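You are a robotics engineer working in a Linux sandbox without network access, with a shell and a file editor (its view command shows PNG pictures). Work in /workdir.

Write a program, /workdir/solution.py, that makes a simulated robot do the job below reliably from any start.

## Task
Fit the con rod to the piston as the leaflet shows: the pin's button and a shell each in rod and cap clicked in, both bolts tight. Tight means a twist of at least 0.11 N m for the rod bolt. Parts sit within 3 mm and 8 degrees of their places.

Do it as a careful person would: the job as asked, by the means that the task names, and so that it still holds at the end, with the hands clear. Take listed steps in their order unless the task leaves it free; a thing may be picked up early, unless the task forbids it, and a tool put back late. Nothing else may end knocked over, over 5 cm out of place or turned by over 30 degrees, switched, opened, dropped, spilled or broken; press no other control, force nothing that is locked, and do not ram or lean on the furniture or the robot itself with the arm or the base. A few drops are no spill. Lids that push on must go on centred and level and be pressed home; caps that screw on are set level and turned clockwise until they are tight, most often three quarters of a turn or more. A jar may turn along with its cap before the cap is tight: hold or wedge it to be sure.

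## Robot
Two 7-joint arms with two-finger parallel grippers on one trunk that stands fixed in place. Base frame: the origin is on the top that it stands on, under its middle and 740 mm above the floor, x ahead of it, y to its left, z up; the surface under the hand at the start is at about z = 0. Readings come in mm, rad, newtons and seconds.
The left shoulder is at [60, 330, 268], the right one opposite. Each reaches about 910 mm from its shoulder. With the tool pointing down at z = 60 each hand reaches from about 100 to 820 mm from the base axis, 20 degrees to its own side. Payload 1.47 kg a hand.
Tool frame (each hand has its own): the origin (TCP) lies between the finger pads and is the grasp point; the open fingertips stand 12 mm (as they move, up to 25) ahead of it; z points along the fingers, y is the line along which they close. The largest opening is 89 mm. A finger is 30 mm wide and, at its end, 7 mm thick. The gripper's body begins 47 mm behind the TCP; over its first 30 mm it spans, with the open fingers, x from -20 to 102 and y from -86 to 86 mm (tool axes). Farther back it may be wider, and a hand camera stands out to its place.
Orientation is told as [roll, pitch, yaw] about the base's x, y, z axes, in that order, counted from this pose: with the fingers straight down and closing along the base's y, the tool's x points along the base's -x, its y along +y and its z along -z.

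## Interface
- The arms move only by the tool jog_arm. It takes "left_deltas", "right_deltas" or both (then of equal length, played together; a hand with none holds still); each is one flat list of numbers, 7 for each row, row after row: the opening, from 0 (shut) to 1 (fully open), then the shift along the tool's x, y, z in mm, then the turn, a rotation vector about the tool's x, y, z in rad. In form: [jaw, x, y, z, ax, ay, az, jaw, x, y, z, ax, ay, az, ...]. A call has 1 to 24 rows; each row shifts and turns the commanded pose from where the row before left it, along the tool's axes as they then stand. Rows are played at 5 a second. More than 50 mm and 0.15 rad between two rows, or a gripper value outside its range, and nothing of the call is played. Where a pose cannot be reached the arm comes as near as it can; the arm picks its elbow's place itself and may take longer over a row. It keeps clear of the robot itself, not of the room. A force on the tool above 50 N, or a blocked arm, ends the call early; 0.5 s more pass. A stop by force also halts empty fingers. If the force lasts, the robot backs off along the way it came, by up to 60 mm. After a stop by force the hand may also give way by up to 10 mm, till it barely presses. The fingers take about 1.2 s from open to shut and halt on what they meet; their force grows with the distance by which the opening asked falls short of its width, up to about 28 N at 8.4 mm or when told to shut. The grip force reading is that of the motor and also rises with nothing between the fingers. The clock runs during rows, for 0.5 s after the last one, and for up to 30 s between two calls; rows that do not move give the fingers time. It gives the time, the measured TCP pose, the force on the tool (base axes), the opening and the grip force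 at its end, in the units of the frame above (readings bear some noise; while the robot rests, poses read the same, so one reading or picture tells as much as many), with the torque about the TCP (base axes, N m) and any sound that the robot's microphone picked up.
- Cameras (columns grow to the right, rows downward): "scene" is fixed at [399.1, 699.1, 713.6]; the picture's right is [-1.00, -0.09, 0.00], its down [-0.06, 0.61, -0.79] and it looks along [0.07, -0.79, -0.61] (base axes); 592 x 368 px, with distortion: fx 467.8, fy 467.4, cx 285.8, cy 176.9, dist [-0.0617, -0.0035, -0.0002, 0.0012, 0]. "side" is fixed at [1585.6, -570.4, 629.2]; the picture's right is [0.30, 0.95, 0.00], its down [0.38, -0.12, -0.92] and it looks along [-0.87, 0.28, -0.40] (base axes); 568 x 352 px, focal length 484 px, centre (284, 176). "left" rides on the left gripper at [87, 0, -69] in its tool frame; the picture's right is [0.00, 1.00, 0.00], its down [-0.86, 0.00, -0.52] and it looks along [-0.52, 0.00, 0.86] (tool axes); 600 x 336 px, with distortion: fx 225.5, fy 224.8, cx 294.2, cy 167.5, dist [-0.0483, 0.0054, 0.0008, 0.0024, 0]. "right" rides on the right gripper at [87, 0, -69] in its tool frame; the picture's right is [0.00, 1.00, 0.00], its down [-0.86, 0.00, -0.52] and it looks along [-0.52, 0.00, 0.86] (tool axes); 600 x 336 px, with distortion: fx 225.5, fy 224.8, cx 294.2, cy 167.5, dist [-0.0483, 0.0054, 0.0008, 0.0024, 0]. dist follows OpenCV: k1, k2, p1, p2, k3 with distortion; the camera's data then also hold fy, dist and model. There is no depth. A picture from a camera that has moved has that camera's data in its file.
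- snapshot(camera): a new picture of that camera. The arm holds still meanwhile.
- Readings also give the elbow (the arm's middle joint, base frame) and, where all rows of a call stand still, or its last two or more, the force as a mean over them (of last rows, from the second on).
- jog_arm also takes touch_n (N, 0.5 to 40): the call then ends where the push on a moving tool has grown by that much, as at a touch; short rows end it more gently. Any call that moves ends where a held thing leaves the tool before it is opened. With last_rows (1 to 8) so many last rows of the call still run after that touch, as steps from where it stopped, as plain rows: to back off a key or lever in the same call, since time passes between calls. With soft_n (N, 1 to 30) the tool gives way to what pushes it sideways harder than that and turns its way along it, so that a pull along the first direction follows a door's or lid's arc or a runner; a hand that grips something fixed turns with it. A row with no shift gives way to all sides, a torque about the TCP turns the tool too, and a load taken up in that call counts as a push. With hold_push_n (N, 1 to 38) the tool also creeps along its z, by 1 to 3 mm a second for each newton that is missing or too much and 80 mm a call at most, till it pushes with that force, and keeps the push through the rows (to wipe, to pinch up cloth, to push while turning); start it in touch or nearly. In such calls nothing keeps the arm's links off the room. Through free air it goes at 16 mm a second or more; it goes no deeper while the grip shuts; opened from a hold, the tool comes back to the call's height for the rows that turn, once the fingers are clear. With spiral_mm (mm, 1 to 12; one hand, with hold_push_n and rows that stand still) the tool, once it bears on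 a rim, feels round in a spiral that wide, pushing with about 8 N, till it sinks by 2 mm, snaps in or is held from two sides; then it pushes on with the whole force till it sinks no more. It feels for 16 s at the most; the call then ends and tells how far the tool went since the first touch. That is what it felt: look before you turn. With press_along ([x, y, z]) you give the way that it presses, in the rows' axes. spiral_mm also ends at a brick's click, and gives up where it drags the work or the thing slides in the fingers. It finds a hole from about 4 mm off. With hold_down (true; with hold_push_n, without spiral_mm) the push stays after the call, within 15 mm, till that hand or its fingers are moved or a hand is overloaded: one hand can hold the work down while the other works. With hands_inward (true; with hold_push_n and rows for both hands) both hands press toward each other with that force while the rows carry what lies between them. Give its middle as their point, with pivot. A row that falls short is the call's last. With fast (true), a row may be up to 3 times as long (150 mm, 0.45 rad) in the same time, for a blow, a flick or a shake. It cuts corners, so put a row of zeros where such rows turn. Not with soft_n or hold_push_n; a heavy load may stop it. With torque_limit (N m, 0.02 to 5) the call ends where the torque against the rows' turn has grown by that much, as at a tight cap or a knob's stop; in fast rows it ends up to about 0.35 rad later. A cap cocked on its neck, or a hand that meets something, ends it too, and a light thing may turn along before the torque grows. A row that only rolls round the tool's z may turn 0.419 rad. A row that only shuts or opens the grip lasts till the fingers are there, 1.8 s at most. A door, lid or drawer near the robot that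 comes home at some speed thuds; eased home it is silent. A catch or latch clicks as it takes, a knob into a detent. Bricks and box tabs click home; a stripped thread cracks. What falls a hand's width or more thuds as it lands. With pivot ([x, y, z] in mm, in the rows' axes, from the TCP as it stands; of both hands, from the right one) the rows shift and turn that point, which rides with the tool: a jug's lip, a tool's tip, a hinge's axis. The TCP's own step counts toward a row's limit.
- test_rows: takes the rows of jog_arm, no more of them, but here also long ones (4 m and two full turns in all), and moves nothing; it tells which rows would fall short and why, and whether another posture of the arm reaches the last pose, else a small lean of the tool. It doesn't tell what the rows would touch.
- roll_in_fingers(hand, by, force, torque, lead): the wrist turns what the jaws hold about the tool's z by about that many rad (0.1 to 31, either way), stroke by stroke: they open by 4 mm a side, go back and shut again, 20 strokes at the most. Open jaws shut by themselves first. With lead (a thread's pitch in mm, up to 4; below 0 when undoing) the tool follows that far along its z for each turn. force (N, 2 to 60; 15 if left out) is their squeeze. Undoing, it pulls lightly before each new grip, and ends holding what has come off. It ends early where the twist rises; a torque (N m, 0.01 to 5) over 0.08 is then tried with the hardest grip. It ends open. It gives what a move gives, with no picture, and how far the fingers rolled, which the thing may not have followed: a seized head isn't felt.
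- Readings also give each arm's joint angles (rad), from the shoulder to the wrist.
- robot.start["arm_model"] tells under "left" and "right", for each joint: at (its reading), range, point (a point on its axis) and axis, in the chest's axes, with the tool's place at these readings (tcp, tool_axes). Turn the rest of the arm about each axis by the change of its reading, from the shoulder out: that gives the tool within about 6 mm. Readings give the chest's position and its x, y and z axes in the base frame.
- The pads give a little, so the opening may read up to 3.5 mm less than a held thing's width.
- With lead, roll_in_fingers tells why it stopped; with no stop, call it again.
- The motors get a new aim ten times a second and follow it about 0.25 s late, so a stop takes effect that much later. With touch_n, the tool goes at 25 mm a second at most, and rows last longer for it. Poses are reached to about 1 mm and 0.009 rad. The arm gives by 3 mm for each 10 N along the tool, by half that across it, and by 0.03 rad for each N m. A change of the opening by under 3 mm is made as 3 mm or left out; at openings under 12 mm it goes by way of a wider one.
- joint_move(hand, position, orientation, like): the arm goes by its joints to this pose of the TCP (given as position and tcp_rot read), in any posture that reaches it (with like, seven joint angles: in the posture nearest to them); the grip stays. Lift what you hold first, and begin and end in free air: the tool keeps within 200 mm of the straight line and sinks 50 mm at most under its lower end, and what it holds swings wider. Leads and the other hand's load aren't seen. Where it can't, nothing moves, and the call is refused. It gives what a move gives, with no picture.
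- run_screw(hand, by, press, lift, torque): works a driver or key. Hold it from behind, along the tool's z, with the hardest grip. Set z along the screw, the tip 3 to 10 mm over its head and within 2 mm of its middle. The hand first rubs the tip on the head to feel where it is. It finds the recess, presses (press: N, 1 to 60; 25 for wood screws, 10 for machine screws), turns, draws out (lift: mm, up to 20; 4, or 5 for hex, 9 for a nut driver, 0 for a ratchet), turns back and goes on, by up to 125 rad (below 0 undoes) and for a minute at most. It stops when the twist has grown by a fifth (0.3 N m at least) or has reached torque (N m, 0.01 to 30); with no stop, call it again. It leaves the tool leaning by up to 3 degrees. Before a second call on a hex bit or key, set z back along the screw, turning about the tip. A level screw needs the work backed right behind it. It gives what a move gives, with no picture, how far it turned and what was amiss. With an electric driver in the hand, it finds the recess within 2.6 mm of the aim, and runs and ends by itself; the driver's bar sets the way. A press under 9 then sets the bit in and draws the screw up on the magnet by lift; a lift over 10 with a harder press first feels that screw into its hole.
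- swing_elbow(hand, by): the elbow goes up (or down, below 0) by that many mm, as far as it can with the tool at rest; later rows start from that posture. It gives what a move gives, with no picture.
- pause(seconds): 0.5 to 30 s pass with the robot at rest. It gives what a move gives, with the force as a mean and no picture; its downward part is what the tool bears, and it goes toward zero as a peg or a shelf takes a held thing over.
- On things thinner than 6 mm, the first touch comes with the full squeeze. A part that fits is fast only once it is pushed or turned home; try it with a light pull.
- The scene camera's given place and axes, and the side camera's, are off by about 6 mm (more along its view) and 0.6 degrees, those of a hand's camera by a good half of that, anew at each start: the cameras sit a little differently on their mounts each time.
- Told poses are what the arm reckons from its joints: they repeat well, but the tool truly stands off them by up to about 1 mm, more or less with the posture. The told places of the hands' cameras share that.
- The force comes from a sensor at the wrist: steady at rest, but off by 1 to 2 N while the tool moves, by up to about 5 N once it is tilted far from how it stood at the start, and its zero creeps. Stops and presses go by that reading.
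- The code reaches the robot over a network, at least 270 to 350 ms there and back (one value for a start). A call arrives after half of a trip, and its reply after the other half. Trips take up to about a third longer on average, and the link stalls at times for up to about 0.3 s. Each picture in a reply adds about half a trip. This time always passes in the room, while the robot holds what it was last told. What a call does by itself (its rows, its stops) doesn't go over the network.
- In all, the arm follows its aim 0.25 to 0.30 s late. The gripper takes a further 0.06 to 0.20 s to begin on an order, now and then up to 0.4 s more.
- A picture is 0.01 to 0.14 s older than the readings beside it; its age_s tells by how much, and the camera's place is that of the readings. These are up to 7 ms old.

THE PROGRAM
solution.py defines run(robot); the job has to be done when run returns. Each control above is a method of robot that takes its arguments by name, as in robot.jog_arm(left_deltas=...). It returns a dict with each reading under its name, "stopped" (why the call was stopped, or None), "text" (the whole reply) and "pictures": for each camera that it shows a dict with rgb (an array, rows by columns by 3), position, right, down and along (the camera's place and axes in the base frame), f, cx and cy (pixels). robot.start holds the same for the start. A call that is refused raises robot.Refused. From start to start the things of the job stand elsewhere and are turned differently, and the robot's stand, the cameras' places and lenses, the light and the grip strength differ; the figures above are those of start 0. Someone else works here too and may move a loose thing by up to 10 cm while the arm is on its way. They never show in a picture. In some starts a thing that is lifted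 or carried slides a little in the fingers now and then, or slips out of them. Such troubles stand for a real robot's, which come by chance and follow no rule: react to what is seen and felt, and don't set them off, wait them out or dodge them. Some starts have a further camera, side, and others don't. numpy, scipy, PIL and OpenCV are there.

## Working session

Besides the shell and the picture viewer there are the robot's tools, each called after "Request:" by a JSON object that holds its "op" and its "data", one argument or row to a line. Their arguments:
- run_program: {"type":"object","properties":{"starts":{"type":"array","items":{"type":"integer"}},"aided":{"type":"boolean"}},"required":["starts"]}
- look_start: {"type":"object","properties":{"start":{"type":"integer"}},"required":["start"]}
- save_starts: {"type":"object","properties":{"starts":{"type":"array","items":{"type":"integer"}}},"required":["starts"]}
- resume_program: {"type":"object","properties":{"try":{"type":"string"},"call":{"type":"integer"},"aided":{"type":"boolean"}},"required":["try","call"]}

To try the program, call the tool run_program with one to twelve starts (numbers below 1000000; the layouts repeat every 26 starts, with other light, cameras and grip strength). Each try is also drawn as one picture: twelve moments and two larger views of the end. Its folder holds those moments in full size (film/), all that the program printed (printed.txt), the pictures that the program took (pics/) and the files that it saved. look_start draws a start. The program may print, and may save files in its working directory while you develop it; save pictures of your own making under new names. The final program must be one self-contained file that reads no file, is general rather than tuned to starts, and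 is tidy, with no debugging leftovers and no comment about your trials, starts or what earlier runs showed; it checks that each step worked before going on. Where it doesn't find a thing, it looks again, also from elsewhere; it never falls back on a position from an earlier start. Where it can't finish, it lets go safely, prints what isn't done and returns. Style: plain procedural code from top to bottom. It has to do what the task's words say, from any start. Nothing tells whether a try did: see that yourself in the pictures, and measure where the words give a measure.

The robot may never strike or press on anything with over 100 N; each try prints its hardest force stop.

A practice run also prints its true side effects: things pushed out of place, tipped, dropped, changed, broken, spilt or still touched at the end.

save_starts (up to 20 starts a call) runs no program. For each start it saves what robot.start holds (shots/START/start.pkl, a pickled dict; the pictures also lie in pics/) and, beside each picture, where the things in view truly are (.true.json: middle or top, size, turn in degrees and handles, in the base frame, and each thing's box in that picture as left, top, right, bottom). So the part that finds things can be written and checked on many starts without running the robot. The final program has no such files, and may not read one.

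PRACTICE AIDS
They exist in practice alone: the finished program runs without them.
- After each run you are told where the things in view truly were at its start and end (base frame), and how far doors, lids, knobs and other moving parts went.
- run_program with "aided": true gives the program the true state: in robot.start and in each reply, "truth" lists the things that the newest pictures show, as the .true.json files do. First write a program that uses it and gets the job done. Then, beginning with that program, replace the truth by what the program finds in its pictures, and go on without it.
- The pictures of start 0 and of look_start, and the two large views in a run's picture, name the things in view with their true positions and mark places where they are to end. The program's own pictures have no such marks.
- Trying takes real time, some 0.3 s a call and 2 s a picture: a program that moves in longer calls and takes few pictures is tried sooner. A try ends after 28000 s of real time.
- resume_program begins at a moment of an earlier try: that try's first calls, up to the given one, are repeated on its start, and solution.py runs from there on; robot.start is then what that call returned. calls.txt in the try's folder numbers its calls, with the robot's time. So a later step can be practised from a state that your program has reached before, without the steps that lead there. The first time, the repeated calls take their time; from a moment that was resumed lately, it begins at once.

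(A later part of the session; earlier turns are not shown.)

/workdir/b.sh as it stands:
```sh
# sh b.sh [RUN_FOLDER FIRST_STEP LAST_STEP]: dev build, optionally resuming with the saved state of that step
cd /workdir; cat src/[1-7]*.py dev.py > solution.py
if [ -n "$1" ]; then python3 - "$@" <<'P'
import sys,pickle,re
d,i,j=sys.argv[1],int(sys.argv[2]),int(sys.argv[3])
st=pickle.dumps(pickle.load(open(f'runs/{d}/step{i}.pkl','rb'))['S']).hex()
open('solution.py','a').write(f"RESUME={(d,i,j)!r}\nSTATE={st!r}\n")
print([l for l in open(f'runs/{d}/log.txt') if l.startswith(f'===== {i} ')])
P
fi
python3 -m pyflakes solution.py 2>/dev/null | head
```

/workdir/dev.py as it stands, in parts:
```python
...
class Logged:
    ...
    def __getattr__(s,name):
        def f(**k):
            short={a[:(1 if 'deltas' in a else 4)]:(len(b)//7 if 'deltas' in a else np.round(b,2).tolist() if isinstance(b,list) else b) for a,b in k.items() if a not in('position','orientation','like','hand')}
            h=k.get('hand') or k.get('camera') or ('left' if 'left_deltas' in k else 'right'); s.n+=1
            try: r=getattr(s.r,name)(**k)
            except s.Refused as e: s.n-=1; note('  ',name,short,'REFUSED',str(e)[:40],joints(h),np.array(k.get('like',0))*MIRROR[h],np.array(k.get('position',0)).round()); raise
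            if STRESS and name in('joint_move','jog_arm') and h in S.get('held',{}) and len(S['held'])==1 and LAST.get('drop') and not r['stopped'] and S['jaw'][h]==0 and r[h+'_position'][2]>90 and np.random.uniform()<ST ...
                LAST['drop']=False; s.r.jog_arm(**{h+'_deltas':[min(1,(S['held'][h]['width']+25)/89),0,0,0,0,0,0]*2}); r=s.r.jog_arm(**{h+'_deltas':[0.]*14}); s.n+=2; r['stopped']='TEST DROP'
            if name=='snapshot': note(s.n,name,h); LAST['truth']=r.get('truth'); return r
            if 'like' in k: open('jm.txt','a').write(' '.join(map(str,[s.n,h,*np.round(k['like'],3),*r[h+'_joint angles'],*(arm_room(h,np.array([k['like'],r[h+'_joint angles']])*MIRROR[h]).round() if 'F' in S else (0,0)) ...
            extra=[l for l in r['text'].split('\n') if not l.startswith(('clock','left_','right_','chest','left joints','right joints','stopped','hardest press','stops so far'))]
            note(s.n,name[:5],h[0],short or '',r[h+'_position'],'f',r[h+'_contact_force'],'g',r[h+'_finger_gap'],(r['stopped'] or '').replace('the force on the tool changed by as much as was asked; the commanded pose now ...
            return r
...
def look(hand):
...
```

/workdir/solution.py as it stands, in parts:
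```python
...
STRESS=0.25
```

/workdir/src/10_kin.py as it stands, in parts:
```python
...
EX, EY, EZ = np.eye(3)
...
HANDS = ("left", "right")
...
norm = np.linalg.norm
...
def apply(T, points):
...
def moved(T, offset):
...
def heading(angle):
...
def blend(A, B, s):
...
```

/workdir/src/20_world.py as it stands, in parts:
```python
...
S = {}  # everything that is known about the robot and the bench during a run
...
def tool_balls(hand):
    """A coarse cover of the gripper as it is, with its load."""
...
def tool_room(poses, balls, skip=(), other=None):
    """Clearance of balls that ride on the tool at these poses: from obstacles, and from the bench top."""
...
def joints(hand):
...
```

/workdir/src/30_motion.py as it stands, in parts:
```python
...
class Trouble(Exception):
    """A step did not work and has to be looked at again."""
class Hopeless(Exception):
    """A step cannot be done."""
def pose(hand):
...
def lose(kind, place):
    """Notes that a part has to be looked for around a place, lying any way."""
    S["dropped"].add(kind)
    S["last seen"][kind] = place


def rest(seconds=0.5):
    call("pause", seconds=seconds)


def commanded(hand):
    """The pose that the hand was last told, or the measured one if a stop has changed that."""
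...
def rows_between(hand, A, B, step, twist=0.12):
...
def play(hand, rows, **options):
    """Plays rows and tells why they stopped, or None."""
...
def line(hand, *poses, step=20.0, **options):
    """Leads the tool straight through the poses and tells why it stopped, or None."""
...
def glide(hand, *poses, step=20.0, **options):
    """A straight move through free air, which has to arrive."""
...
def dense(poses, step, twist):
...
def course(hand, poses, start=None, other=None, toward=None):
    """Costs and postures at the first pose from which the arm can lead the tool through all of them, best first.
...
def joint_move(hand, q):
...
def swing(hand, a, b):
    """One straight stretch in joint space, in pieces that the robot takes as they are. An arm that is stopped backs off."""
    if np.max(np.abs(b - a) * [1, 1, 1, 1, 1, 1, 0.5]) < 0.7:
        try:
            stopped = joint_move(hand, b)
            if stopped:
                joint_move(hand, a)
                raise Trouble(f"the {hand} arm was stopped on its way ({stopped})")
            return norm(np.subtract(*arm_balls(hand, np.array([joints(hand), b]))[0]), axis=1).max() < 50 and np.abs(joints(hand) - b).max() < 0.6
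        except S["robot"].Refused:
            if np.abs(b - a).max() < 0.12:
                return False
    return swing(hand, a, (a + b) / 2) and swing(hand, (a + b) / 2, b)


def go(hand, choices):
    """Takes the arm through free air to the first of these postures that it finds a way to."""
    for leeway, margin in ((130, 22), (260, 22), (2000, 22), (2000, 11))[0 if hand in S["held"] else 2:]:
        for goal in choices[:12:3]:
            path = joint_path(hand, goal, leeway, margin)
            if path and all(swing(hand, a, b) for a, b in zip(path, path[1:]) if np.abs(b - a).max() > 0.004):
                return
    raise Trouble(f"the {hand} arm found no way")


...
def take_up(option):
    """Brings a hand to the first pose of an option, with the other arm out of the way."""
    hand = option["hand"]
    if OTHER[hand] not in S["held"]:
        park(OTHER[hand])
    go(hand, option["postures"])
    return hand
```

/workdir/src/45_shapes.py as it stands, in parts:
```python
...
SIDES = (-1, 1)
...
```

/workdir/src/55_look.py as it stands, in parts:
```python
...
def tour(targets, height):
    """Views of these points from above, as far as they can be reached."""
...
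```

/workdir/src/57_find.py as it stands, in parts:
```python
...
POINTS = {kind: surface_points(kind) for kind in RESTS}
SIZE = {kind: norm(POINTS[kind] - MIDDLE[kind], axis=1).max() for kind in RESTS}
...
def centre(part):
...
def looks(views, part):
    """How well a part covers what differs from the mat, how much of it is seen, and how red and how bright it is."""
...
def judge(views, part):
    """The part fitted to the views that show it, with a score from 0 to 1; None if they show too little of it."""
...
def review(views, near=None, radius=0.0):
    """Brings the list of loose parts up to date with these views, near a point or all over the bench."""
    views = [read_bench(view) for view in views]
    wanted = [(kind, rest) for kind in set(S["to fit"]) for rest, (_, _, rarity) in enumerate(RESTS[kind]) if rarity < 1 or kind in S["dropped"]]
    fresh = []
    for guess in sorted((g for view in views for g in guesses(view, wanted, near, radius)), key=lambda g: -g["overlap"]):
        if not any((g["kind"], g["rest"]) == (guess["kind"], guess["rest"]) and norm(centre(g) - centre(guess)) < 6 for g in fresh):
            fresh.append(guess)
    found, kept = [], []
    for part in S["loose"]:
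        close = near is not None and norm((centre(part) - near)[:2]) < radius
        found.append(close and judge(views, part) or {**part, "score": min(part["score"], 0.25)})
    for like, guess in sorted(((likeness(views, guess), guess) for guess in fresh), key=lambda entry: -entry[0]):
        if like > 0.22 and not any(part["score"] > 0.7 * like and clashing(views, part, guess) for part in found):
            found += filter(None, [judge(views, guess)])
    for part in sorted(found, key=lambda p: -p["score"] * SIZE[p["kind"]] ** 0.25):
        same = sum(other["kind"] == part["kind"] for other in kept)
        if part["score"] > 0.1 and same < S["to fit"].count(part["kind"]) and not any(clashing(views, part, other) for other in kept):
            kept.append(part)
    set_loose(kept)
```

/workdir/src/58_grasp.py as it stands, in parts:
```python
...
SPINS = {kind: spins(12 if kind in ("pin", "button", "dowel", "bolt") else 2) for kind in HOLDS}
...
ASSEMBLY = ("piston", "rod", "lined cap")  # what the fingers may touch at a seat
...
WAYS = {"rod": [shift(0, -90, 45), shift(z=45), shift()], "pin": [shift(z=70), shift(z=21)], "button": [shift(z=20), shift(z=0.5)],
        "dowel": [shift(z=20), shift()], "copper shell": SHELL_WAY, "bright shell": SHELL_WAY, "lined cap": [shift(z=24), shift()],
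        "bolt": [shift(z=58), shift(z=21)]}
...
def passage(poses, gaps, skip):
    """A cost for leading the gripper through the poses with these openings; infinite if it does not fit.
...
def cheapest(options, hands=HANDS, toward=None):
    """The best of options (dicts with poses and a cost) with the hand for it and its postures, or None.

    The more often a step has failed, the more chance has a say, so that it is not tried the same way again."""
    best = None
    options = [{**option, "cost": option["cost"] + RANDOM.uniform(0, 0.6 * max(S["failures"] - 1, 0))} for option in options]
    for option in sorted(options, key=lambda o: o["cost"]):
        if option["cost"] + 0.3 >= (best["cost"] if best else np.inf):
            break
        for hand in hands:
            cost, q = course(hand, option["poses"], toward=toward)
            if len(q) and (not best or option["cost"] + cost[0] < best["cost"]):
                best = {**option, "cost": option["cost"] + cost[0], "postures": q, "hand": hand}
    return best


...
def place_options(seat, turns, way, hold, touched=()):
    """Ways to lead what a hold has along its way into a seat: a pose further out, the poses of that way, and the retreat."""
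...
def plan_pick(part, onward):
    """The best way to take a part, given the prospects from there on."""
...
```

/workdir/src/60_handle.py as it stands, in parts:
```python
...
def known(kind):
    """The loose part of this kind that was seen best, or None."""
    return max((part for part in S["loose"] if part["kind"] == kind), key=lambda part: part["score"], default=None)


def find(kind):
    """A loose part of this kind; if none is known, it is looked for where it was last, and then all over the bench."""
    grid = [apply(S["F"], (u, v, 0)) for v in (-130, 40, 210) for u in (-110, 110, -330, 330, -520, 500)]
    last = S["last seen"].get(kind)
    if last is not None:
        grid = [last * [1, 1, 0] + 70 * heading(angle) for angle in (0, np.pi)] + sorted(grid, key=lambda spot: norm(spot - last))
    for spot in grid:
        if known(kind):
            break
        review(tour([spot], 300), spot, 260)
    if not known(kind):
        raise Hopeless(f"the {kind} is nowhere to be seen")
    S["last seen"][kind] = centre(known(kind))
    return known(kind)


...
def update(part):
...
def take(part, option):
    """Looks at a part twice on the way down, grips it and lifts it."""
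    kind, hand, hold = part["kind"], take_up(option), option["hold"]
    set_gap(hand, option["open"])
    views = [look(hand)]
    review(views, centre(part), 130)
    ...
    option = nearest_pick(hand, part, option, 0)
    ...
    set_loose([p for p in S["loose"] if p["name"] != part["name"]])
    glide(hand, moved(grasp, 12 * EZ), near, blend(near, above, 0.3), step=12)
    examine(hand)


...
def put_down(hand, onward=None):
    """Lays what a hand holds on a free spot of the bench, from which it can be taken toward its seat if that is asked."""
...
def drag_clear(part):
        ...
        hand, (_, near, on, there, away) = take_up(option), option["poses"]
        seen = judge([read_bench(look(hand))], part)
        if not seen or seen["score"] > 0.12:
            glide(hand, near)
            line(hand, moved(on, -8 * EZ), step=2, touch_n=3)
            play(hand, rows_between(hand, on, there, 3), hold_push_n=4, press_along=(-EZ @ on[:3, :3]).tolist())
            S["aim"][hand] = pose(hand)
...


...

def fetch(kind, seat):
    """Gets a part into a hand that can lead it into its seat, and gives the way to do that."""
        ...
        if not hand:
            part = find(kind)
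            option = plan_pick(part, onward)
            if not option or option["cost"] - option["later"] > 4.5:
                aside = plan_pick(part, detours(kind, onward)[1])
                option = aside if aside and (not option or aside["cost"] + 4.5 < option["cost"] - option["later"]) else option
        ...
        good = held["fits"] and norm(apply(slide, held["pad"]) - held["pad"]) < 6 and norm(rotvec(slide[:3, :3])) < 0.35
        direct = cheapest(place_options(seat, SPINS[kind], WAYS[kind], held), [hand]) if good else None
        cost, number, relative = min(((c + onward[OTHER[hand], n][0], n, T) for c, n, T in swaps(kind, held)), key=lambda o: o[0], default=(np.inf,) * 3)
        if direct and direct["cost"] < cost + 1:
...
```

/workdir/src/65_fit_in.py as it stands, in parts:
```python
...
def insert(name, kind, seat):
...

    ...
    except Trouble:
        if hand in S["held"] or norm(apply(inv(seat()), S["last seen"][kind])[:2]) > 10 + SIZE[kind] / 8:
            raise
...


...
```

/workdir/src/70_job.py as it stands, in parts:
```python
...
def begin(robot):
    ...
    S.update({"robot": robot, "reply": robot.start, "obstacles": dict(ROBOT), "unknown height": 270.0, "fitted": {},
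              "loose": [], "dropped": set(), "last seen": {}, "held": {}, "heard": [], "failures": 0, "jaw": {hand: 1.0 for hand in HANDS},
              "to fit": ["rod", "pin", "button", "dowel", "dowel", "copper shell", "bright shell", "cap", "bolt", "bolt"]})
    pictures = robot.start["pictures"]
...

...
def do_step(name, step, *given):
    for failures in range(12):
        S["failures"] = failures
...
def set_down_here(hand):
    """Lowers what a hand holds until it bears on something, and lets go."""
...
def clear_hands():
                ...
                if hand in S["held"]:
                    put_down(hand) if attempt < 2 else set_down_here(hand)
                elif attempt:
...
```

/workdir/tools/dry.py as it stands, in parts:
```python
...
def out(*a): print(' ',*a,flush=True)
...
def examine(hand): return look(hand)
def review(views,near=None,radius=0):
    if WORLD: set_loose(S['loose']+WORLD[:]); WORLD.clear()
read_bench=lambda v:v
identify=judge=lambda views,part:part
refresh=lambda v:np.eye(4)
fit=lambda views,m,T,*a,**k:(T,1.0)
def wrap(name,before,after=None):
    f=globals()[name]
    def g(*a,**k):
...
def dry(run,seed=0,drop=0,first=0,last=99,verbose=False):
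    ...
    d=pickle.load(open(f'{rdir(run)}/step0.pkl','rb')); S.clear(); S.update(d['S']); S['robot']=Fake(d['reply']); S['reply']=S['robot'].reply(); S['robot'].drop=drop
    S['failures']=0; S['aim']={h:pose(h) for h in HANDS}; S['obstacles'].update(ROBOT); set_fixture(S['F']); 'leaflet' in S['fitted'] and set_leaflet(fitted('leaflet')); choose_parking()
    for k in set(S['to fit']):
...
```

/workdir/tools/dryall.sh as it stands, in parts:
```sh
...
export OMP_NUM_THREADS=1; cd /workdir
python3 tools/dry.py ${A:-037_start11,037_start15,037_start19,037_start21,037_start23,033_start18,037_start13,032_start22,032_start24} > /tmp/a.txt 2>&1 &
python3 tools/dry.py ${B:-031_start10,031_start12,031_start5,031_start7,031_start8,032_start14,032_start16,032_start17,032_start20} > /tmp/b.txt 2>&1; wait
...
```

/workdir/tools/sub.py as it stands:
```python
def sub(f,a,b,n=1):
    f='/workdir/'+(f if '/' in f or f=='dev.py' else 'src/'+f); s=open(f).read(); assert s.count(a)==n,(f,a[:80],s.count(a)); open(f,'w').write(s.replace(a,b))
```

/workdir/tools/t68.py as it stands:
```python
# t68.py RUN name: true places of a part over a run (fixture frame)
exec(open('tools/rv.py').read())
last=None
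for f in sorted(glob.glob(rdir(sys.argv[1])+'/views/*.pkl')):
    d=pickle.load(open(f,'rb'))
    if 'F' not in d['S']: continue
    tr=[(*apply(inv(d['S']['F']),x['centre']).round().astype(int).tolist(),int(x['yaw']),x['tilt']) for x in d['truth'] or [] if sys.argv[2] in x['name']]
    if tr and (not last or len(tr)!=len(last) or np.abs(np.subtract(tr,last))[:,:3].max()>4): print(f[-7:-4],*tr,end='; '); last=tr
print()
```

```bash
cd /workdir; python3 - <<'E'
exec(open('tools/sub.py').read())
f='30_motion.py'
sub(f,'''    S["dropped"].add(kind)
    S["last seen"][kind] = place
''','''    S["dropped"].add(kind)
    note_place(kind, place)


def note_place(kind, place):
    """Keeps the places at which parts of a kind have been, the latest first."""
    S["places"][kind] = [place] + [old for old in S["places"].get(kind, []) if norm((old - place)[:2]) > 60]
''')
sub(f,'''                joint_move(hand, a)
                raise Trouble(f"the {hand} arm was stopped on its way ({stopped})")''','''                S["bumps"] += "force" in stopped or "blocked" in stopped
                joint_move(hand, a)
                raise (Trouble if S["bumps"] < 3 else Hopeless)(f"the {hand} arm was stopped on its way")''')
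sub(f,'''def go(hand, choices):
    """Takes the arm through free air to the first of these postures that it finds a way to."""''','''def back_out(hand):
    """Moves a hand that finds no way on by a short straight step to where it has more room."""
    here, balls, found = pose(hand), tool_balls(hand), []
    for way in (EZ, -here[:3, 2], EX, -EX, EY, -EY):
        poses = dense([here, moved(here, 50 * way)], 10, 0.1)
        room, cost = np.minimum(*tool_room(poses, balls)), course(hand, [here, poses[-1]], joints(hand))[0]
        if len(cost) and room.min() > min(room[0] - 2, 5):
            found.append((cost[0] - min(room[-1], 60) / 20 - way[2], poses[-1]))
    if found:
        line(hand, min(found, key=lambda entry: entry[0])[1], step=5, touch_n=6)


def go(hand, choices):
    """Takes the arm through free air to the first of these postures that it finds a way to."""''')
sub(f,'''    raise Trouble(f"the {hand} arm found no way")''','''    back_out(hand)
    raise Trouble(f"the {hand} arm found no way")''')
sub(f,'''    go(hand, option["postures"])
    return hand''','''    if "straight" in option:
        glide(hand, *option["straight"], step=8, touch_n=8)
    else:
        go(hand, option["postures"])
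    return hand''')
f='57_find.py'
sub(f,'''def review(views''','''def trust(part):
    """A part's score, lessened for each time that it was tried in vain at that place."""
    return part["score"] * 0.75 ** sum(kind == part["kind"] and norm(place - centre(part)) < 25 for kind, place in S["tried"])


def review(views''')
sub(f,'''key=lambda p: -p["score"] * SIZE''','''key=lambda p: -trust(p) * SIZE''')
f='60_handle.py'
sub(f,'''key=lambda part: part["score"], default=None)''','key=trust, default=None)')
sub(f,'''    """A loose part of this kind; if none is known, it is looked for where it was last, and then all over the bench."""''',
'''    """A loose part of this kind; if none is known for sure, it is looked for where such parts were last, and then all over the bench."""''')
sub(f,'''    last = S["last seen"].get(kind)
    if last is not None:
        grid = [last * [1, 1, 0] + 70 * heading(angle) for angle in (0, np.pi)] + sorted(grid, key=lambda spot: norm(spot - last))
    for spot in grid:
        if known(kind):
            break
        review(tour([spot], 300), spot, 260)
    if not known(kind):
        raise Hopeless(f"the {kind} is nowhere to be seen")
    S["last seen"][kind] = centre(known(kind))
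''','''    places = S["places"].get(kind, [])[:3]
    spots = [place * [1, 1, 0] + side * 70 * EX for place in places for side in SIDES]
    for spot in spots + sorted(grid, key=lambda spot: norm(spot - places[0]) if places else 0):
        if known(kind) and trust(known(kind)) > 0.135:
            break
        review(tour([spot], 300), spot, 260)
    else:
        S["tried"] = []
    if not known(kind):
        raise Hopeless(f"the {kind} is nowhere to be seen")
    note_place(kind, centre(known(kind)))
''')
sub(f,'''    """Looks at a part twice on the way down, grips it and lifts it."""''','''    """Looks at a part twice on the way down, grips it and lifts it; the pin only as high as its bore."""''')
sub(f,'''    glide(hand, moved(grasp, 12 * EZ), near, blend(near, above, 0.3), step=12)
''','''    S["tried"] = []
    glide(hand, moved(grasp, 12 * EZ), *([moved(grasp, 28 * EZ)] if kind == "pin" else [near, blend(near, above, 0.3)]), step=12)
''')
sub(f,'''        seen = judge([read_bench(look(hand))], part)
        if not seen or seen["score"] > 0.12:
            glide(hand, near)
            line(hand, moved(on, -8 * EZ), step=2, touch_n=3)
            play(hand, rows_between(hand, on, there, 3), hold_push_n=4, ''','''        overlap, shown, _, _ = looks([read_bench(look(hand))], part)
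        if overlap > 0.25 or shown < 25:
            glide(hand, near)
            line(hand, moved(on, -8 * EZ), step=2, touch_n=3)
            play(hand, rows_between(hand, on, there, 3), hold_push_n=9 if kind == "rod" else 4, ''')
sub(f,'''def fetch(kind, seat):''','''def low_way(hand, options):
    """Of ways into its seat, the best to which a part that would roll off the bench from a fall can be carried straight and low."""
    held, here, found = S["held"][hand], commanded(hand), []
    points = np.c_[apply(held["part"], POINTS[held["kind"]][:200]), np.zeros(200)]
    for option in options:
        aim = option["poses"][1]
        poses = [here, moved(aim, (here @ held["part"] - aim @ held["part"])[:3, 3]), aim]
        strain = course(hand, poses + option["poses"][2:], joints(hand))[0]
        if len(strain) and np.min(tool_room(dense(poses, 12, 0.1), points)) > 5:
            cost = strain[0] + max(option["cost"], passage(poses, [held["width"]], ASSEMBLY))
            found.append({**option, "hand": hand, "straight": poses[1:], "cost": cost})
    return min(found, key=lambda option: option["cost"], default=None)


def fetch(kind, seat):''')
sub(f,'''            part = find(kind)
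            option = plan_pick(part, onward)
''','''            part = find(kind)
            S["tried"].append((kind, centre(part)))
            option = plan_pick(part, onward)
''')
sub(f,'''        direct = cheapest(place_options(seat, SPINS[kind], WAYS[kind], held), [hand]) if good else None
''','''        options = place_options(seat, SPINS[kind], WAYS[kind], held) if good else []
        direct, low = cheapest(options, [hand]), low_way(hand, options) if kind == "pin" else None
        direct = low if direct and low and low["cost"] < direct["cost"] + 2 else direct
''')
sub('65_fit_in.py','S["last seen"][kind])','S["places"][kind][0])')
f='70_job.py'
sub(f,'''"last seen": {}, "held": {}, "heard": [], "failures": 0, "jaw": {hand: 1.0 for hand in HANDS},
''','''"places": {}, "tried": [], "held": {}, "heard": [], "failures": 0, "bumps": 0,
              "jaw": {hand: 1.0 for hand in HANDS},
''')
sub(f,'for failures in range(12):','for failures in range(20):')
sub(f,'''                    put_down(hand) if attempt < 2 else set_down_here(hand)''','''                    put_down(hand) if attempt < 2 and S["bumps"] < 3 else set_down_here(hand)''')
sub('58_grasp.py','0.6 * max(S["failures"] - 1, 0)','0.6 * np.clip(S["failures"] - 1, 0, 6)')
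f='tools/dry.py'
sub(f,"S['failures']=0; S['aim']","S.update(failures=0,bumps=0,tried=[],places={}); S['aim']")
sub(f,"read_bench=lambda v:v\n","read_bench=lambda v:v\nlooks=lambda *a:(1,100,0,0)\n_lw=low_way\ndef low_way(h,o):\n    r=_lw(h,o); d=cheapest(o,[h]); out('low',r and round(r['cost'],1),d and round(d['cost'],1)); return r\n")
E
grep -n "last seen" src/*.py dev.py; LAST=3 sh tools/dryall.sh
```

```text
src/65_fit_in.py:6:# How far each thing in the fixture may have shifted and turned since it was last seen, along and about its own axes.

037_start11: turn; low None 2.4; OK 6s calls 109 paths 8 failed 0 in 3s;
037_start15: turn; low None 0.7; OK 17s calls 94 paths 11 failed 1 in 13s;
037_start19: turn; low None 0.3; OK 6s calls 91 paths 10 failed 0 in 2s;
037_start21: turn; low None 0.2; OK 4s calls 85 paths 9 failed 0 in 1s;
037_start23: turn; low None 0.3; OK 4s calls 85 paths 9 failed 0 in 1s;
033_start18: low 0.0 0.1; OK 12s calls 68 paths 6 failed 0 in 9s;
037_start13: low 0.1 0.1; OK 4s calls 57 paths 6 failed 0 in 1s;
032_start22: low None 0.5; OK 5s calls 75 paths 8 failed 0 in 2s;
032_start24: low 0.0 0.1; OK 5s calls 61 paths 6 failed 0 in 1s;
031_start10: low 0.1 0.1; OK 4s calls 57 paths 6 failed 0 in 1s;
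031_start12: low 0.0 0.1; OK 4s calls 60 paths 6 failed 0 in 1s;
031_start5: low 0.1 0.1; OK 4s calls 58 paths 6 failed 0 in 1s;
031_start7: low 0.0 0.1; OK 23s calls 68 paths 10 failed 4 in 20s;
031_start8: low 0.1 0.1; OK 4s calls 57 paths 6 failed 0 in 1s;
032_start14: low 0.0 0.1; OK 4s calls 59 paths 6 failed 0 in 1s;
032_start16: low 0.1 0.1; OK 4s calls 57 paths 6 failed 0 in 1s;
032_start17: low 0.0 0.2; OK 24s calls 65 paths 10 failed 4 in 21s;
032_start20: low 0.0 0.1; OK 7s calls 71 paths 6 failed 0 in 4s;
```

```bash
cd /workdir; python3 - <<'E'
exec(open('tools/sub.py').read())
f='dev.py'
sub(f,"""            if STRESS and name in('joint_move','jog_arm') and h in S.get('held',{}) and len(S['held'])==1 and LAST.get('drop') and not r['stopped'] and S['jaw'][h]==0 and r[h+'_position'][2]>90 and np.random.uniform()<STRESS:
""","""            if not S.get('held'): LAST['left']=np.random.randint(1,6) if np.random.uniform()<STRESS else 999
            elif name in('joint_move','jog_arm') and h in S['held']: LAST['left']=LAST.get('left',999)-1
            if LAST.get('left')==0 and name in('joint_move','jog_arm') and h in S.get('held',{}) and len(S['held'])==1 and LAST.get('drop') and not r['stopped'] and S['jaw'][h]==0 and (name=='joint_move' or S['held'][h]['kind']=='pin' or not k.get('touch_n')):
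""")
E
sh b.sh; echo "STRESS=0.8" >> solution.py; python3 -m pyflakes solution.py 2>/dev/null | head
```

```text
(no output)
```

Request:
{"op": "run_program", "data": {
  "starts": [2,3,8,9,14,17],
  "aided": true
}}

```text
start 2: the program ran to its end; ended at 1480 s after 647 calls; force stops 0; side effects: none; picture: runs/041_start2/film.png
truly, at the start (base frame, mm): con rod middle [656.0, -299.0, 12.0], turned 14.0 degrees; gudgeon pin middle [382.0, -71.0, 26.0], turned 135.0 degrees; rod cap middle [542.0, -145.0, 17.0], turned -54.0 degrees; ring dowel middle [404.0, -347.0, 8.0], turned 95.0 degrees; ring dowel middle [465.0, -59.0, 8.0], turned 72.0 degrees; pin button middle [253.0, -29.0, 10.0], turned -64.0 degrees; copper bearing shell middle [546.0, -640.0, 13.0], turned -64.0 degrees; bright bearing shell middle [641.0, -452.0, 13.0], turned 162.0 degrees; rod bolt middle [341.0, -321.0, 6.0], turned -111.0 degrees; rod bolt middle [457.0, 22.0, 6.0], turned 105.0 degrees; leaflet middle [331.0, -650.0, 133.0], turned 127.0 degrees; slipper piston middle [453.0, -255.0, 45.0], turned 135.0 degrees
truly, at the end (base frame, mm): con rod middle [452.0, -255.0, 115.0], turned 134.0 degrees; gudgeon pin middle [452.0, -254.0, 53.0], turned 135.0 degrees; rod cap middle [452.0, -255.0, 211.0], turned 134.0 degrees; ring dowel middle [429.0, -230.0, 196.0], turned 52.0 degrees; ring dowel middle [476.0, -279.0, 196.0], turned 29.0 degrees; pin button middle [476.0, -232.0, 54.0], turned -45.0 degrees; copper bearing shell middle [452.0, -255.0, 181.0], turned -45.0 degrees; bright bearing shell middle [452.0, -255.0, 207.0], turned 134.0 degrees; rod bolt middle [429.0, -230.0, 211.0], turned -167.0 degrees; rod bolt middle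 [476.0, -279.0, 211.0], turned 8.0 degrees; leaflet middle [331.0, -650.0, 133.0], turned 127.0 degrees
the rod in the piston: the part is not where it was; trying again
the rod in the piston: the part is not where it was; trying again
the pin: the pin has left the fingers; trying again
the pin's button: the button has left the fingers; trying again
the shell in the cap: the bright shell has left the fingers; trying again
the shell in the cap: the bright shell has left the fingers; trying again
the shell in the cap: the bright shell is not where it was; trying again
the cap on the rod: the lined cap has left the fingers; trying again
The rod is fitted to the piston.

start 3: the program ran to its end; ended at 2586 s after 1201 calls; force stops 1, the hardest at 50 N; side effects: none; picture: runs/041_start3/film.png
truly, at the start (base frame, mm): con rod middle [664.0, -318.0, 12.0], turned 19.0 degrees; gudgeon pin middle [382.0, -71.0, 26.0], turned 135.0 degrees; rod cap middle [592.0, -595.0, 17.0], turned -9.0 degrees; ring dowel middle [222.0, -289.0, 8.0], turned 118.0 degrees; ring dowel middle [175.0, 82.0, 8.0], turned -13.0 degrees; pin button middle [348.0, -138.0, 10.0], turned -27.0 degrees; copper bearing shell middle [456.0, -435.0, 13.0], turned -21.0 degrees; bright bearing shell middle [692.0, -664.0, 13.0], turned -67.0 degrees; rod bolt middle [349.0, -7.0, 6.0], turned -13.0 degrees; rod bolt middle [344.0, -297.0, 7.0], turned 59.0 degrees; leaflet middle [410.0, -677.0, 133.0], turned 125.0 degrees; slipper piston middle [453.0, -255.0, 45.0], turned 135.0 degrees
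truly, at the end (base frame, mm): con rod middle [452.0, -254.0, 115.0], turned -46.0 degrees; gudgeon pin middle [453.0, -254.0, 53.0], turned 135.0 degrees; rod cap middle [452.0, -254.0, 211.0], turned -46.0 degrees; ring dowel middle [428.0, -230.0, 196.0], turned -149.0 degrees; ring dowel middle [476.0, -279.0, 196.0], turned -155.0 degrees; pin button middle [476.0, -231.0, 54.0], turned 135.0 degrees; copper bearing shell middle [452.0, -254.0, 181.0], turned -45.0 degrees; bright bearing shell middle [707.0, -436.0, 13.0], turned -6.0 degrees; rod bolt middle [476.0, -279.0, 211.0], turned 97.0 degrees; rod bolt middle [428.0, -230.0, 211.0], turned -76.0 degrees; leaflet middle [410.0, -677.0, 133.0], turned 125.0 degrees
the rod in the piston: the rod has left the fingers; trying again
the rod in the piston: the part is not where it was; trying again
the rod in the piston: the part is not where it was; trying again
the rod in the piston: the part is not where it was; trying again
the rod in the piston: the part is not where it was; trying again
the rod in the piston: the part is not where it was; trying again
the pin: the pin is not in its seat; trying again
the pin: the part is not where it was; trying again
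the pin: the pin lay where no hand could take it; trying again
the pin: the pin lay where no hand could take it; trying again
the pin: the pin lay where no hand could take it; trying again
the pin: the part is not where it was; trying again
the pin: the pin lay where no hand could take it; trying again
the pin: the pin lay where no hand could take it; trying again
the pin: the part is not where it was; trying again
the pin: the pin is not where it was; trying again
the pin: the part is not where it was; trying again
the pin's button: the button has left the fingers; trying again
the pin's button: the part is not where it was; trying again
the pin's button: the part is not where it was; trying again
the first dowel: the dowel has left the fingers; trying again
the first dowel: the fingers did not get hold of the dowel; trying again
the second dowel: the dowel has left the fingers; trying again
the cap on the rod: the lined cap has left the fingers; trying again
the cap on the rod: the lined cap has left the fingers; trying again
the second bolt: the bolt has left the fingers; trying again
The rod is fitted to the piston.

start 8: the program ran to its end; ended at 569 s after 279 calls; force stops 0; side effects: none; picture: runs/041_start8/film.png
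truly, at the start (base frame, mm): con rod middle [625.0, -278.0, 12.0], turned 75.0 degrees; gudgeon pin middle [312.0, 0.0, 26.0], turned 135.0 degrees; rod cap middle [533.0, -128.0, 17.0], turned -148.0 degrees; ring dowel middle [220.0, 27.0, 8.0], turned 87.0 degrees; ring dowel middle [214.0, -203.0, 8.0], turned 64.0 degrees; pin button middle [367.0, -37.0, 10.0], turned 159.0 degrees; copper bearing shell middle [544.0, -530.0, 13.0], turned 41.0 degrees; bright bearing shell middle [559.0, -379.0, 13.0], turned 9.0 degrees; rod bolt middle [462.0, -30.0, 6.0], turned -54.0 degrees; leaflet middle [357.0, -619.0, 133.0], turned 132.0 degrees; slipper piston middle [382.0, -184.0, 45.0], turned 135.0 degrees
truly, at the end (base frame, mm): con rod middle [382.0, -185.0, 115.0], turned -45.0 degrees; gudgeon pin middle [426.0, -137.0, 29.0], turned 146.0 degrees; rod cap middle [533.0, -128.0, 17.0], turned -148.0 degrees; ring dowel middle [220.0, 27.0, 8.0], turned 87.0 degrees; ring dowel middle [214.0, -203.0, 8.0], turned 64.0 degrees; pin button middle [366.0, -38.0, 10.0], turned 158.0 degrees; copper bearing shell middle [544.0, -530.0, 13.0], turned 41.0 degrees; bright bearing shell middle [559.0, -379.0, 13.0], turned 9.0 degrees; rod bolt middle [462.0, -30.0, 6.0], turned -54.0 degrees; rod bolt middle [28.0, -102.0, 7.0], turned -4.0 degrees; leaflet middle [357.0, -619.0, 133.0], turned 132.0 degrees
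the rod in the piston: the rod has left the fingers; trying again
the rod in the piston: the fingers did not get hold of the rod; trying again
the rod in the piston: the fingers did not get hold of the rod; trying again
the pin: the part is not where it was; trying again
the pin: the part is not where it was; trying again
the pin: the pin has left the fingers; trying again
Stopped: the pin does not go home. Not done: the pin, the pin's button, setting the piston as it stood, the first dowel, the second dowel, the shell in the rod, the shell in the cap, the cap on the rod, the first bolt, the second bolt, tightening the first bolt, tightening the second bolt

start 9: the program ran to its end; ended at 564 s after 301 calls; force stops 0; side effects: pr button on the floor; picture: runs/041_start9/film.png
truly, at the start (base frame, mm): con rod middle [672.0, -319.0, 12.0], turned 29.0 degrees; gudgeon pin middle [382.0, -71.0, 26.0], turned 135.0 degrees; rod cap middle [383.0, -429.0, 17.0], turned 104.0 degrees; ring dowel middle [363.0, -163.0, 8.0], turned 103.0 degrees; ring dowel middle [295.0, -55.0, 8.0], turned 149.0 degrees; pin button middle [172.0, -125.0, 10.0], turned -10.0 degrees; copper bearing shell middle [754.0, -432.0, 13.0], turned -180.0 degrees; bright bearing shell middle [516.0, -388.0, 13.0], turned 73.0 degrees; rod bolt middle [451.0, -35.0, 6.0], turned 43.0 degrees; rod bolt middle [320.0, -302.0, 6.0], turned -124.0 degrees; leaflet middle [352.0, -691.0, 133.0], turned 136.0 degrees; slipper piston middle [453.0, -255.0, 45.0], turned 135.0 degrees
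truly, at the end (base frame, mm): con rod middle [453.0, -255.0, 115.0], turned 135.0 degrees; gudgeon pin middle [452.0, -255.0, 53.0], turned 134.0 degrees; rod cap middle [383.0, -429.0, 17.0], turned 104.0 degrees; ring dowel middle [363.0, -163.0, 8.0], turned 103.0 degrees; ring dowel middle [295.0, -55.0, 8.0], turned 149.0 degrees; pin button middle [1007.0, 418.0, -730.0], turned 30.0 degrees; copper bearing shell middle [754.0, -432.0, 13.0], turned -180.0 degrees; bright bearing shell middle [516.0, -388.0, 13.0], turned 73.0 degrees; rod bolt middle [451.0, -35.0, 6.0], turned 43.0 degrees; rod bolt middle [320.0, -302.0, 6.0], turned -124.0 degrees; leaflet middle [352.0, -691.0, 133.0], turned 136.0 degrees
the pin: the pin is not in its seat; trying again
the pin's button: the button has left the fingers; trying again
Stopped: the button is nowhere to be seen. Not done: the pin's button, setting the piston as it stood, the first dowel, the second dowel, the shell in the rod, the shell in the cap, the cap on the rod, the first bolt, the second bolt, tightening the first bolt, tightening the second bolt

start 14: the program ran to its end; ended at 1772 s after 778 calls; force stops 0; side effects: none; picture: runs/041_start14/film.png
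truly, at the start (base frame, mm): con rod middle [645.0, -352.0, 12.0], turned 54.0 degrees; gudgeon pin middle [382.0, -71.0, 26.0], turned 135.0 degrees; rod cap middle [752.0, -419.0, 17.0], turned -147.0 degrees; ring dowel middle [519.0, -47.0, 8.0], turned 47.0 degrees; ring dowel middle [141.0, -181.0, 8.0], turned -85.0 degrees; pin button middle [284.0, 8.0, 10.0], turned 40.0 degrees; copper bearing shell middle [676.0, -623.0, 13.0], turned 91.0 degrees; bright bearing shell middle [626.0, -190.0, 13.0], turned -17.0 degrees; rod bolt middle [331.0, 59.0, 6.0], turned 83.0 degrees; rod bolt middle [291.0, -329.0, 6.0], turned 159.0 degrees; leaflet middle [344.0, -608.0, 133.0], turned 140.0 degrees; slipper piston middle [453.0, -255.0, 45.0], turned 135.0 degrees
truly, at the end (base frame, mm): con rod middle [452.0, -255.0, 115.0], turned 134.0 degrees; gudgeon pin middle [452.0, -254.0, 53.0], turned 135.0 degrees; rod cap middle [452.0, -255.0, 211.0], turned -46.0 degrees; ring dowel middle [429.0, -230.0, 196.0], turned 47.0 degrees; ring dowel middle [476.0, -279.0, 196.0], turned -44.0 degrees; pin button middle [475.0, -231.0, 54.0], turned 135.0 degrees; copper bearing shell middle [452.0, -255.0, 181.0], turned 135.0 degrees; bright bearing shell middle [452.0, -255.0, 207.0], turned 134.0 degrees; rod bolt middle [429.0, -230.0, 211.0], turned -101.0 degrees; rod bolt middle [476.0, -279.0, 211.0], turned -141.0 degrees; leaflet middle [344.0, -608.0, 133.0], turned 140.0 degrees
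the rod in the piston: the rod has left the fingers; trying again
the pin: the pin is not in its seat; trying again
the pin's button: the button has left the fingers; trying again
the first dowel: the dowel has left the fingers; trying again
the shell in the rod: the copper shell has left the fingers; trying again
the shell in the cap: the bright shell is not where it was; trying again
the cap on the rod: the lined cap has left the fingers; trying again
the first bolt: the bolt has left the fingers; trying again
the second bolt: the bolt has left the fingers; trying again
the second bolt: the bolt lay where no hand could take it; trying again
The rod is fitted to the piston.

start 17: the program ran to its end; ended at 1107 s after 562 calls; force stops 0; side effects: pr button on the floor; picture: runs/041_start17/film.png
truly, at the start (base frame, mm): con rod middle [694.0, -422.0, 12.0], turned 48.0 degrees; gudgeon pin middle [382.0, -71.0, 26.0], turned 135.0 degrees; rod cap middle [540.0, -387.0, 17.0], turned -170.0 degrees; ring dowel middle [202.0, -180.0, 8.0], turned 149.0 degrees; ring dowel middle [210.0, 110.0, 8.0], turned 34.0 degrees; pin button middle [285.0, 93.0, 10.0], turned -36.0 degrees; copper bearing shell middle [660.0, -578.0, 13.0], turned -56.0 degrees; bright bearing shell middle [487.0, -496.0, 13.0], turned -131.0 degrees; rod bolt middle [483.0, -86.0, 6.0], turned 139.0 degrees; rod bolt middle [128.0, -61.0, 6.0], turned -111.0 degrees; leaflet middle [392.0, -663.0, 133.0], turned 133.0 degrees; slipper piston middle [453.0, -255.0, 45.0], turned 135.0 degrees
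truly, at the end (base frame, mm): con rod middle [453.0, -254.0, 115.0], turned 135.0 degrees; gudgeon pin middle [452.0, -255.0, 53.0], turned 135.0 degrees; rod cap middle [561.0, -362.0, 17.0], turned 164.0 degrees; ring dowel middle [202.0, -180.0, 8.0], turned 149.0 degrees; ring dowel middle [210.0, 110.0, 8.0], turned 34.0 degrees; pin button middle [1085.0, -917.0, -728.0], turned -74.0 degrees; copper bearing shell middle [660.0, -578.0, 13.0], turned -56.0 degrees; bright bearing shell middle [487.0, -496.0, 13.0], turned -131.0 degrees; rod bolt middle [483.0, -86.0, 6.0], turned 139.0 degrees; rod bolt middle [128.0, -61.0, 6.0], turned -111.0 degrees; leaflet middle [392.0, -663.0, 133.0], turned 133.0 degrees
the rod in the piston: the rod has left the fingers; trying again
the pin: the pin has left the fingers; trying again
the pin: the pin is not where it was; trying again
the pin: the pin has left the fingers; trying again
the pin's button: the button has left the fingers; trying again
the pin's button: the right arm found no way; trying again
the pin's button: the button lay where no hand could take it; trying again
Stopped: the button is nowhere to be seen. Not done: the pin's button, setting the piston as it stood, the first dowel, the second dowel, the shell in the rod, the shell in the cap, the cap on the rod, the first bolt, the second bolt, tightening the first bolt, tightening the second bolt
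```

```bash
cd /workdir; for r in 041_start9 041_start17 041_start2 041_start3 041_start14 040_start4 040_start8 040_start10 040_start12; do echo -n "$r: "; awk '/^===== 3/{on=1} /^===== 4/{on=0} on' runs/$r/log.txt | grep -E "DROP|# drag" | sed -E 's/ +/ /g; s/ f \[.*//' | tr '\n' ';' | cut -c1-110; python3 tools/t68.py $r button | cut -c1-190; done; python3 tools/t68.py 041_start3 bright | cut -c1-600; awk '/^===== 8/{on=1} /^===== 10/{on=0} on' runs/041_start3/log.txt | grep -E "# (iden|press|exam)|!!!|DROP|heard|=====" | sed -E 's/; the commanded pose.*\[heard/ [heard/; s/ +/ /g; s/ f \[[^]]*\]//' | cut -c1-135
```

```text
041_start9: 182 joint r [320.6 -63.3 195.0];
015 (297, 102, 10, -10, 0); 049 (291, 107, 10, -10, 0); 178 (291, 107, 78, -10, 0); 189 (84, -868, -730, 30, 180); 
041_start17: 229 joint r [504.9 -194.3 121.0]; # drag_clear button [ 254. -500. 12.] ;
015 (363, -138, 10, -36, 0); 049 (364, -129, 10, -36, 0); 223 (364, -129, 78, -36, 0); 238 (-915, 23, -728, -74, 90); 
041_start2: 173 jog_a r r: 7 [264.8 -30.0 105.1];
016 (297, -24, 10, -64, 0); 051 (300, -19, 10, -64, 0); 177 (276, -58, 10, -99, 180); 192 (275, -57, 78, -99, 179); 197 (293, -31, 159, 112, 114); 232 (1, -53, 55, -46, 90); 243 (0, -32, 54,
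041_start3: 604 joint r [489.5 -126.7 117.2];
016 (153, -11, 10, -27, 0); 005 (0, -32, 54, 135, 90); 105 (156, -9, 10, -27, 0); 053 (0, -32, 54, 135, 90); 111 (156, -9, 10, -27, 0); 111 (0, -32, 54, 135, 90); 114 (156, -9, 10, -27, 0); 
041_start14: 187 joint r [415.2 -43.2 109.1];
015 (304, -76, 10, 40, 0); 049 (305, -67, 10, 40, 0); 184 (305, -67, 78, 39, 0); 194 (41, -117, 10, 43, 180); 211 (41, -116, 79, 43, 179); 218 (288, -43, 151, -26, 125); 249 (-1, -51, 54, 13
040_start4: 333 jog_a r r: 7 [178.3 95.5 105.4];
025 (358, -35, 10, 153, 0); 059 (350, -47, 10, 153, 0); 341 (318, -13, 10, -157, 180); 351 (319, -14, 78, -157, 180); 353 (318, -16, 103, -157, 180); 357 (195, -30, 161, 24, 109); 359 (208, 
040_start8: 157 joint r [323.3 56.2 103.6];
015 (123, -87, 10, 159, 0); 048 (113, -94, 10, 159, 0); 154 (113, -94, 78, 159, 1); 165 (299, -79, 10, 13, 180); 207 (299, -80, 78, 11, 179); 209 (299, -80, 103, 11, 179); 216 (197, -28, 167
040_start10: 161 joint r [433.5 -123.4 119.8]; # drag_clear button [ 433. -137. 10.] 10s;
015 (121, -187, 10, 113, 0); 157 (121, -185, 78, 113, 0); 167 (-13, -86, 9, -51, 56); 193 (-3, -69, 10, -45, 180); 205 (16, -76, 10, -45, 180); 223 (17, -76, 78, -45, 180); 227 (205, -26, 24
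040_start12: 156 joint r [140.5 41.8 110.2];
015 (418, -17, 10, 126, 0); 049 (414, -10, 10, 126, 0); 153 (414, -10, 78, 126, 0); 164 (350, 80, 10, -50, 180); 175 (350, 80, 78, -50, 180); 182 (292, -31, 164, -169, 104); 218 (0, -52, 53,
016 (-460, 128, 13, -67, 0); 053 (-459, 120, 13, -67, 0); 005 (-309, -52, 13, -6, 180); 105 (-459, 120, 13, -67, 0); 053 (-309, -52, 13, -6, 180); 111 (-459, 120, 13, -67, 0); 111 (-309, -52, 13, -6, 180); 114 (-459, 120, 13, -67, 0); 147 (-309, -52, 13, -6, 180); 122 (-459, 120, 13, -67, 0); 890 (-459, 120, 80, -67, 0); 902 (-347, 144, 22, -8, 22); 911 (-352, 142, 22, -9, 21); 920 (-357, 139, 22, -8, 20); 939 (-358, 135, 90, -10, 22); 949 (-309, -52, 13, -6, 180); 
===== 8 the shell in the cap call 864 931s
 # identify bright shell 0 0.64 [ 692. -664. 12.] [-0. 0. -0.2] TRUE [ 0.2 -0.4 1. ] tilt 0/0 [0.81 0.82] 
 # identify bright shell 0 0.64 [ 692. -664. 13.] [0.2 0. 0.6] TRUE [ 0. -0.4 0.4] tilt 0/0 [0.75 0.77] 
 # examine bright shell [ 0. 0. 0.1 0.1 0.1 -0.2] TRUE [0.4 0.4 0.7] tilt 0/0 [0.77] 
893 joint r [593.5 -594.8 190.4] g 0.0 TEST DROP dq 0.01
 # press bright shell -0.6 35s
 # press bright shell -0.8 6s
 # press bright shell -0.6 7s
===== 9 the cap on the rod call 926 980s
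 # identify lined cap 0 0.4 [ 606. -601. 17.] [ 0. -0. -0.] TRUE [-0.5 -1. -0.2] tilt 0/0 [0.15 0.17 0.27 0.32] 
 # identify lined cap 0 0.35 [ 607. -601. 17.] [ 0.1 -0.2 -0. ] TRUE [-0.6 -0.9 -0.2] tilt 0/0 [0.16 0.16 0.22 0.24] 
 # examine lined cap [-0.1 -0.1 -0. 0. 0.1 -0.2] TRUE [ 0.3 0.6 -0.4] tilt 0/0 [0.47 0.47 0.47 0.47] 
944 joint r [655.8 -358.8 192.4] g 0.0 TEST DROP dq 0.02
!!! the cap on the rod: the lined cap has left the fingers; trying again
 # identify lined cap 1 0.39 [ 684. -391. 12.] [0.1 0. 0.1] TRUE [ 0.4 -0.5 -0.3] tilt 90/90 [0.26 0.26 0.17 0.15] 
 # identify lined cap 1 0.35 [ 684. -390. 12.] [-0.1 0.1 -0.5] TRUE [ 0.4 -0.5 0.2] tilt 90/90 [0.25 0.26 0.13 0.11] 
 # examine lined cap [-0. -0.1 -0. -0.1 -0.2 0.3] TRUE [ 0.2 0.9 -0.7] tilt 90/90 [0.6] 
 # examine lined cap [ 0. -0. -0. -0. 0. -0.] TRUE [ 1.4 -0.5 -0.6] tilt 129/51 [0.57] 
 # examine lined cap [ 0.1 0. 0. -0. -0.2 0.3] TRUE [ 0.7 0.3 -0.6] tilt 129/51 [0.59] 
1001 joint l [313.6 -93.2 228.4] g 0.0 stopped left hand: the held thing left the tool [heard: thud] dq 0.36
!!! the cap on the rod: the lined cap has left the fingers; trying again
 # identify lined cap 2 0.51 [271. -39. 17.] [ 0. 0. -0.1] TRUE [-0.2 0.8 0.2] tilt 180/0 [0.68 0.69] 
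 # identify lined cap 2 0.49 [271. -39. 17.] [-0.1 0.1 -0.2] TRUE [-0. 0.7 0.4] tilt 180/0 [0.65 0.65] 
 # examine lined cap [ 0.2 -0.1 0.2 0. -0. 0. ] TRUE [ 0.2 -0.6 -0.8] tilt 180/0 [0.7] 
 # examine lined cap [ 0.1 0. 0. -0. -0.2 -0. ] TRUE [ 0.2 -0.3 -0.4] tilt 180/0 [0.63] 
 # press lined cap 0.2 38s
```

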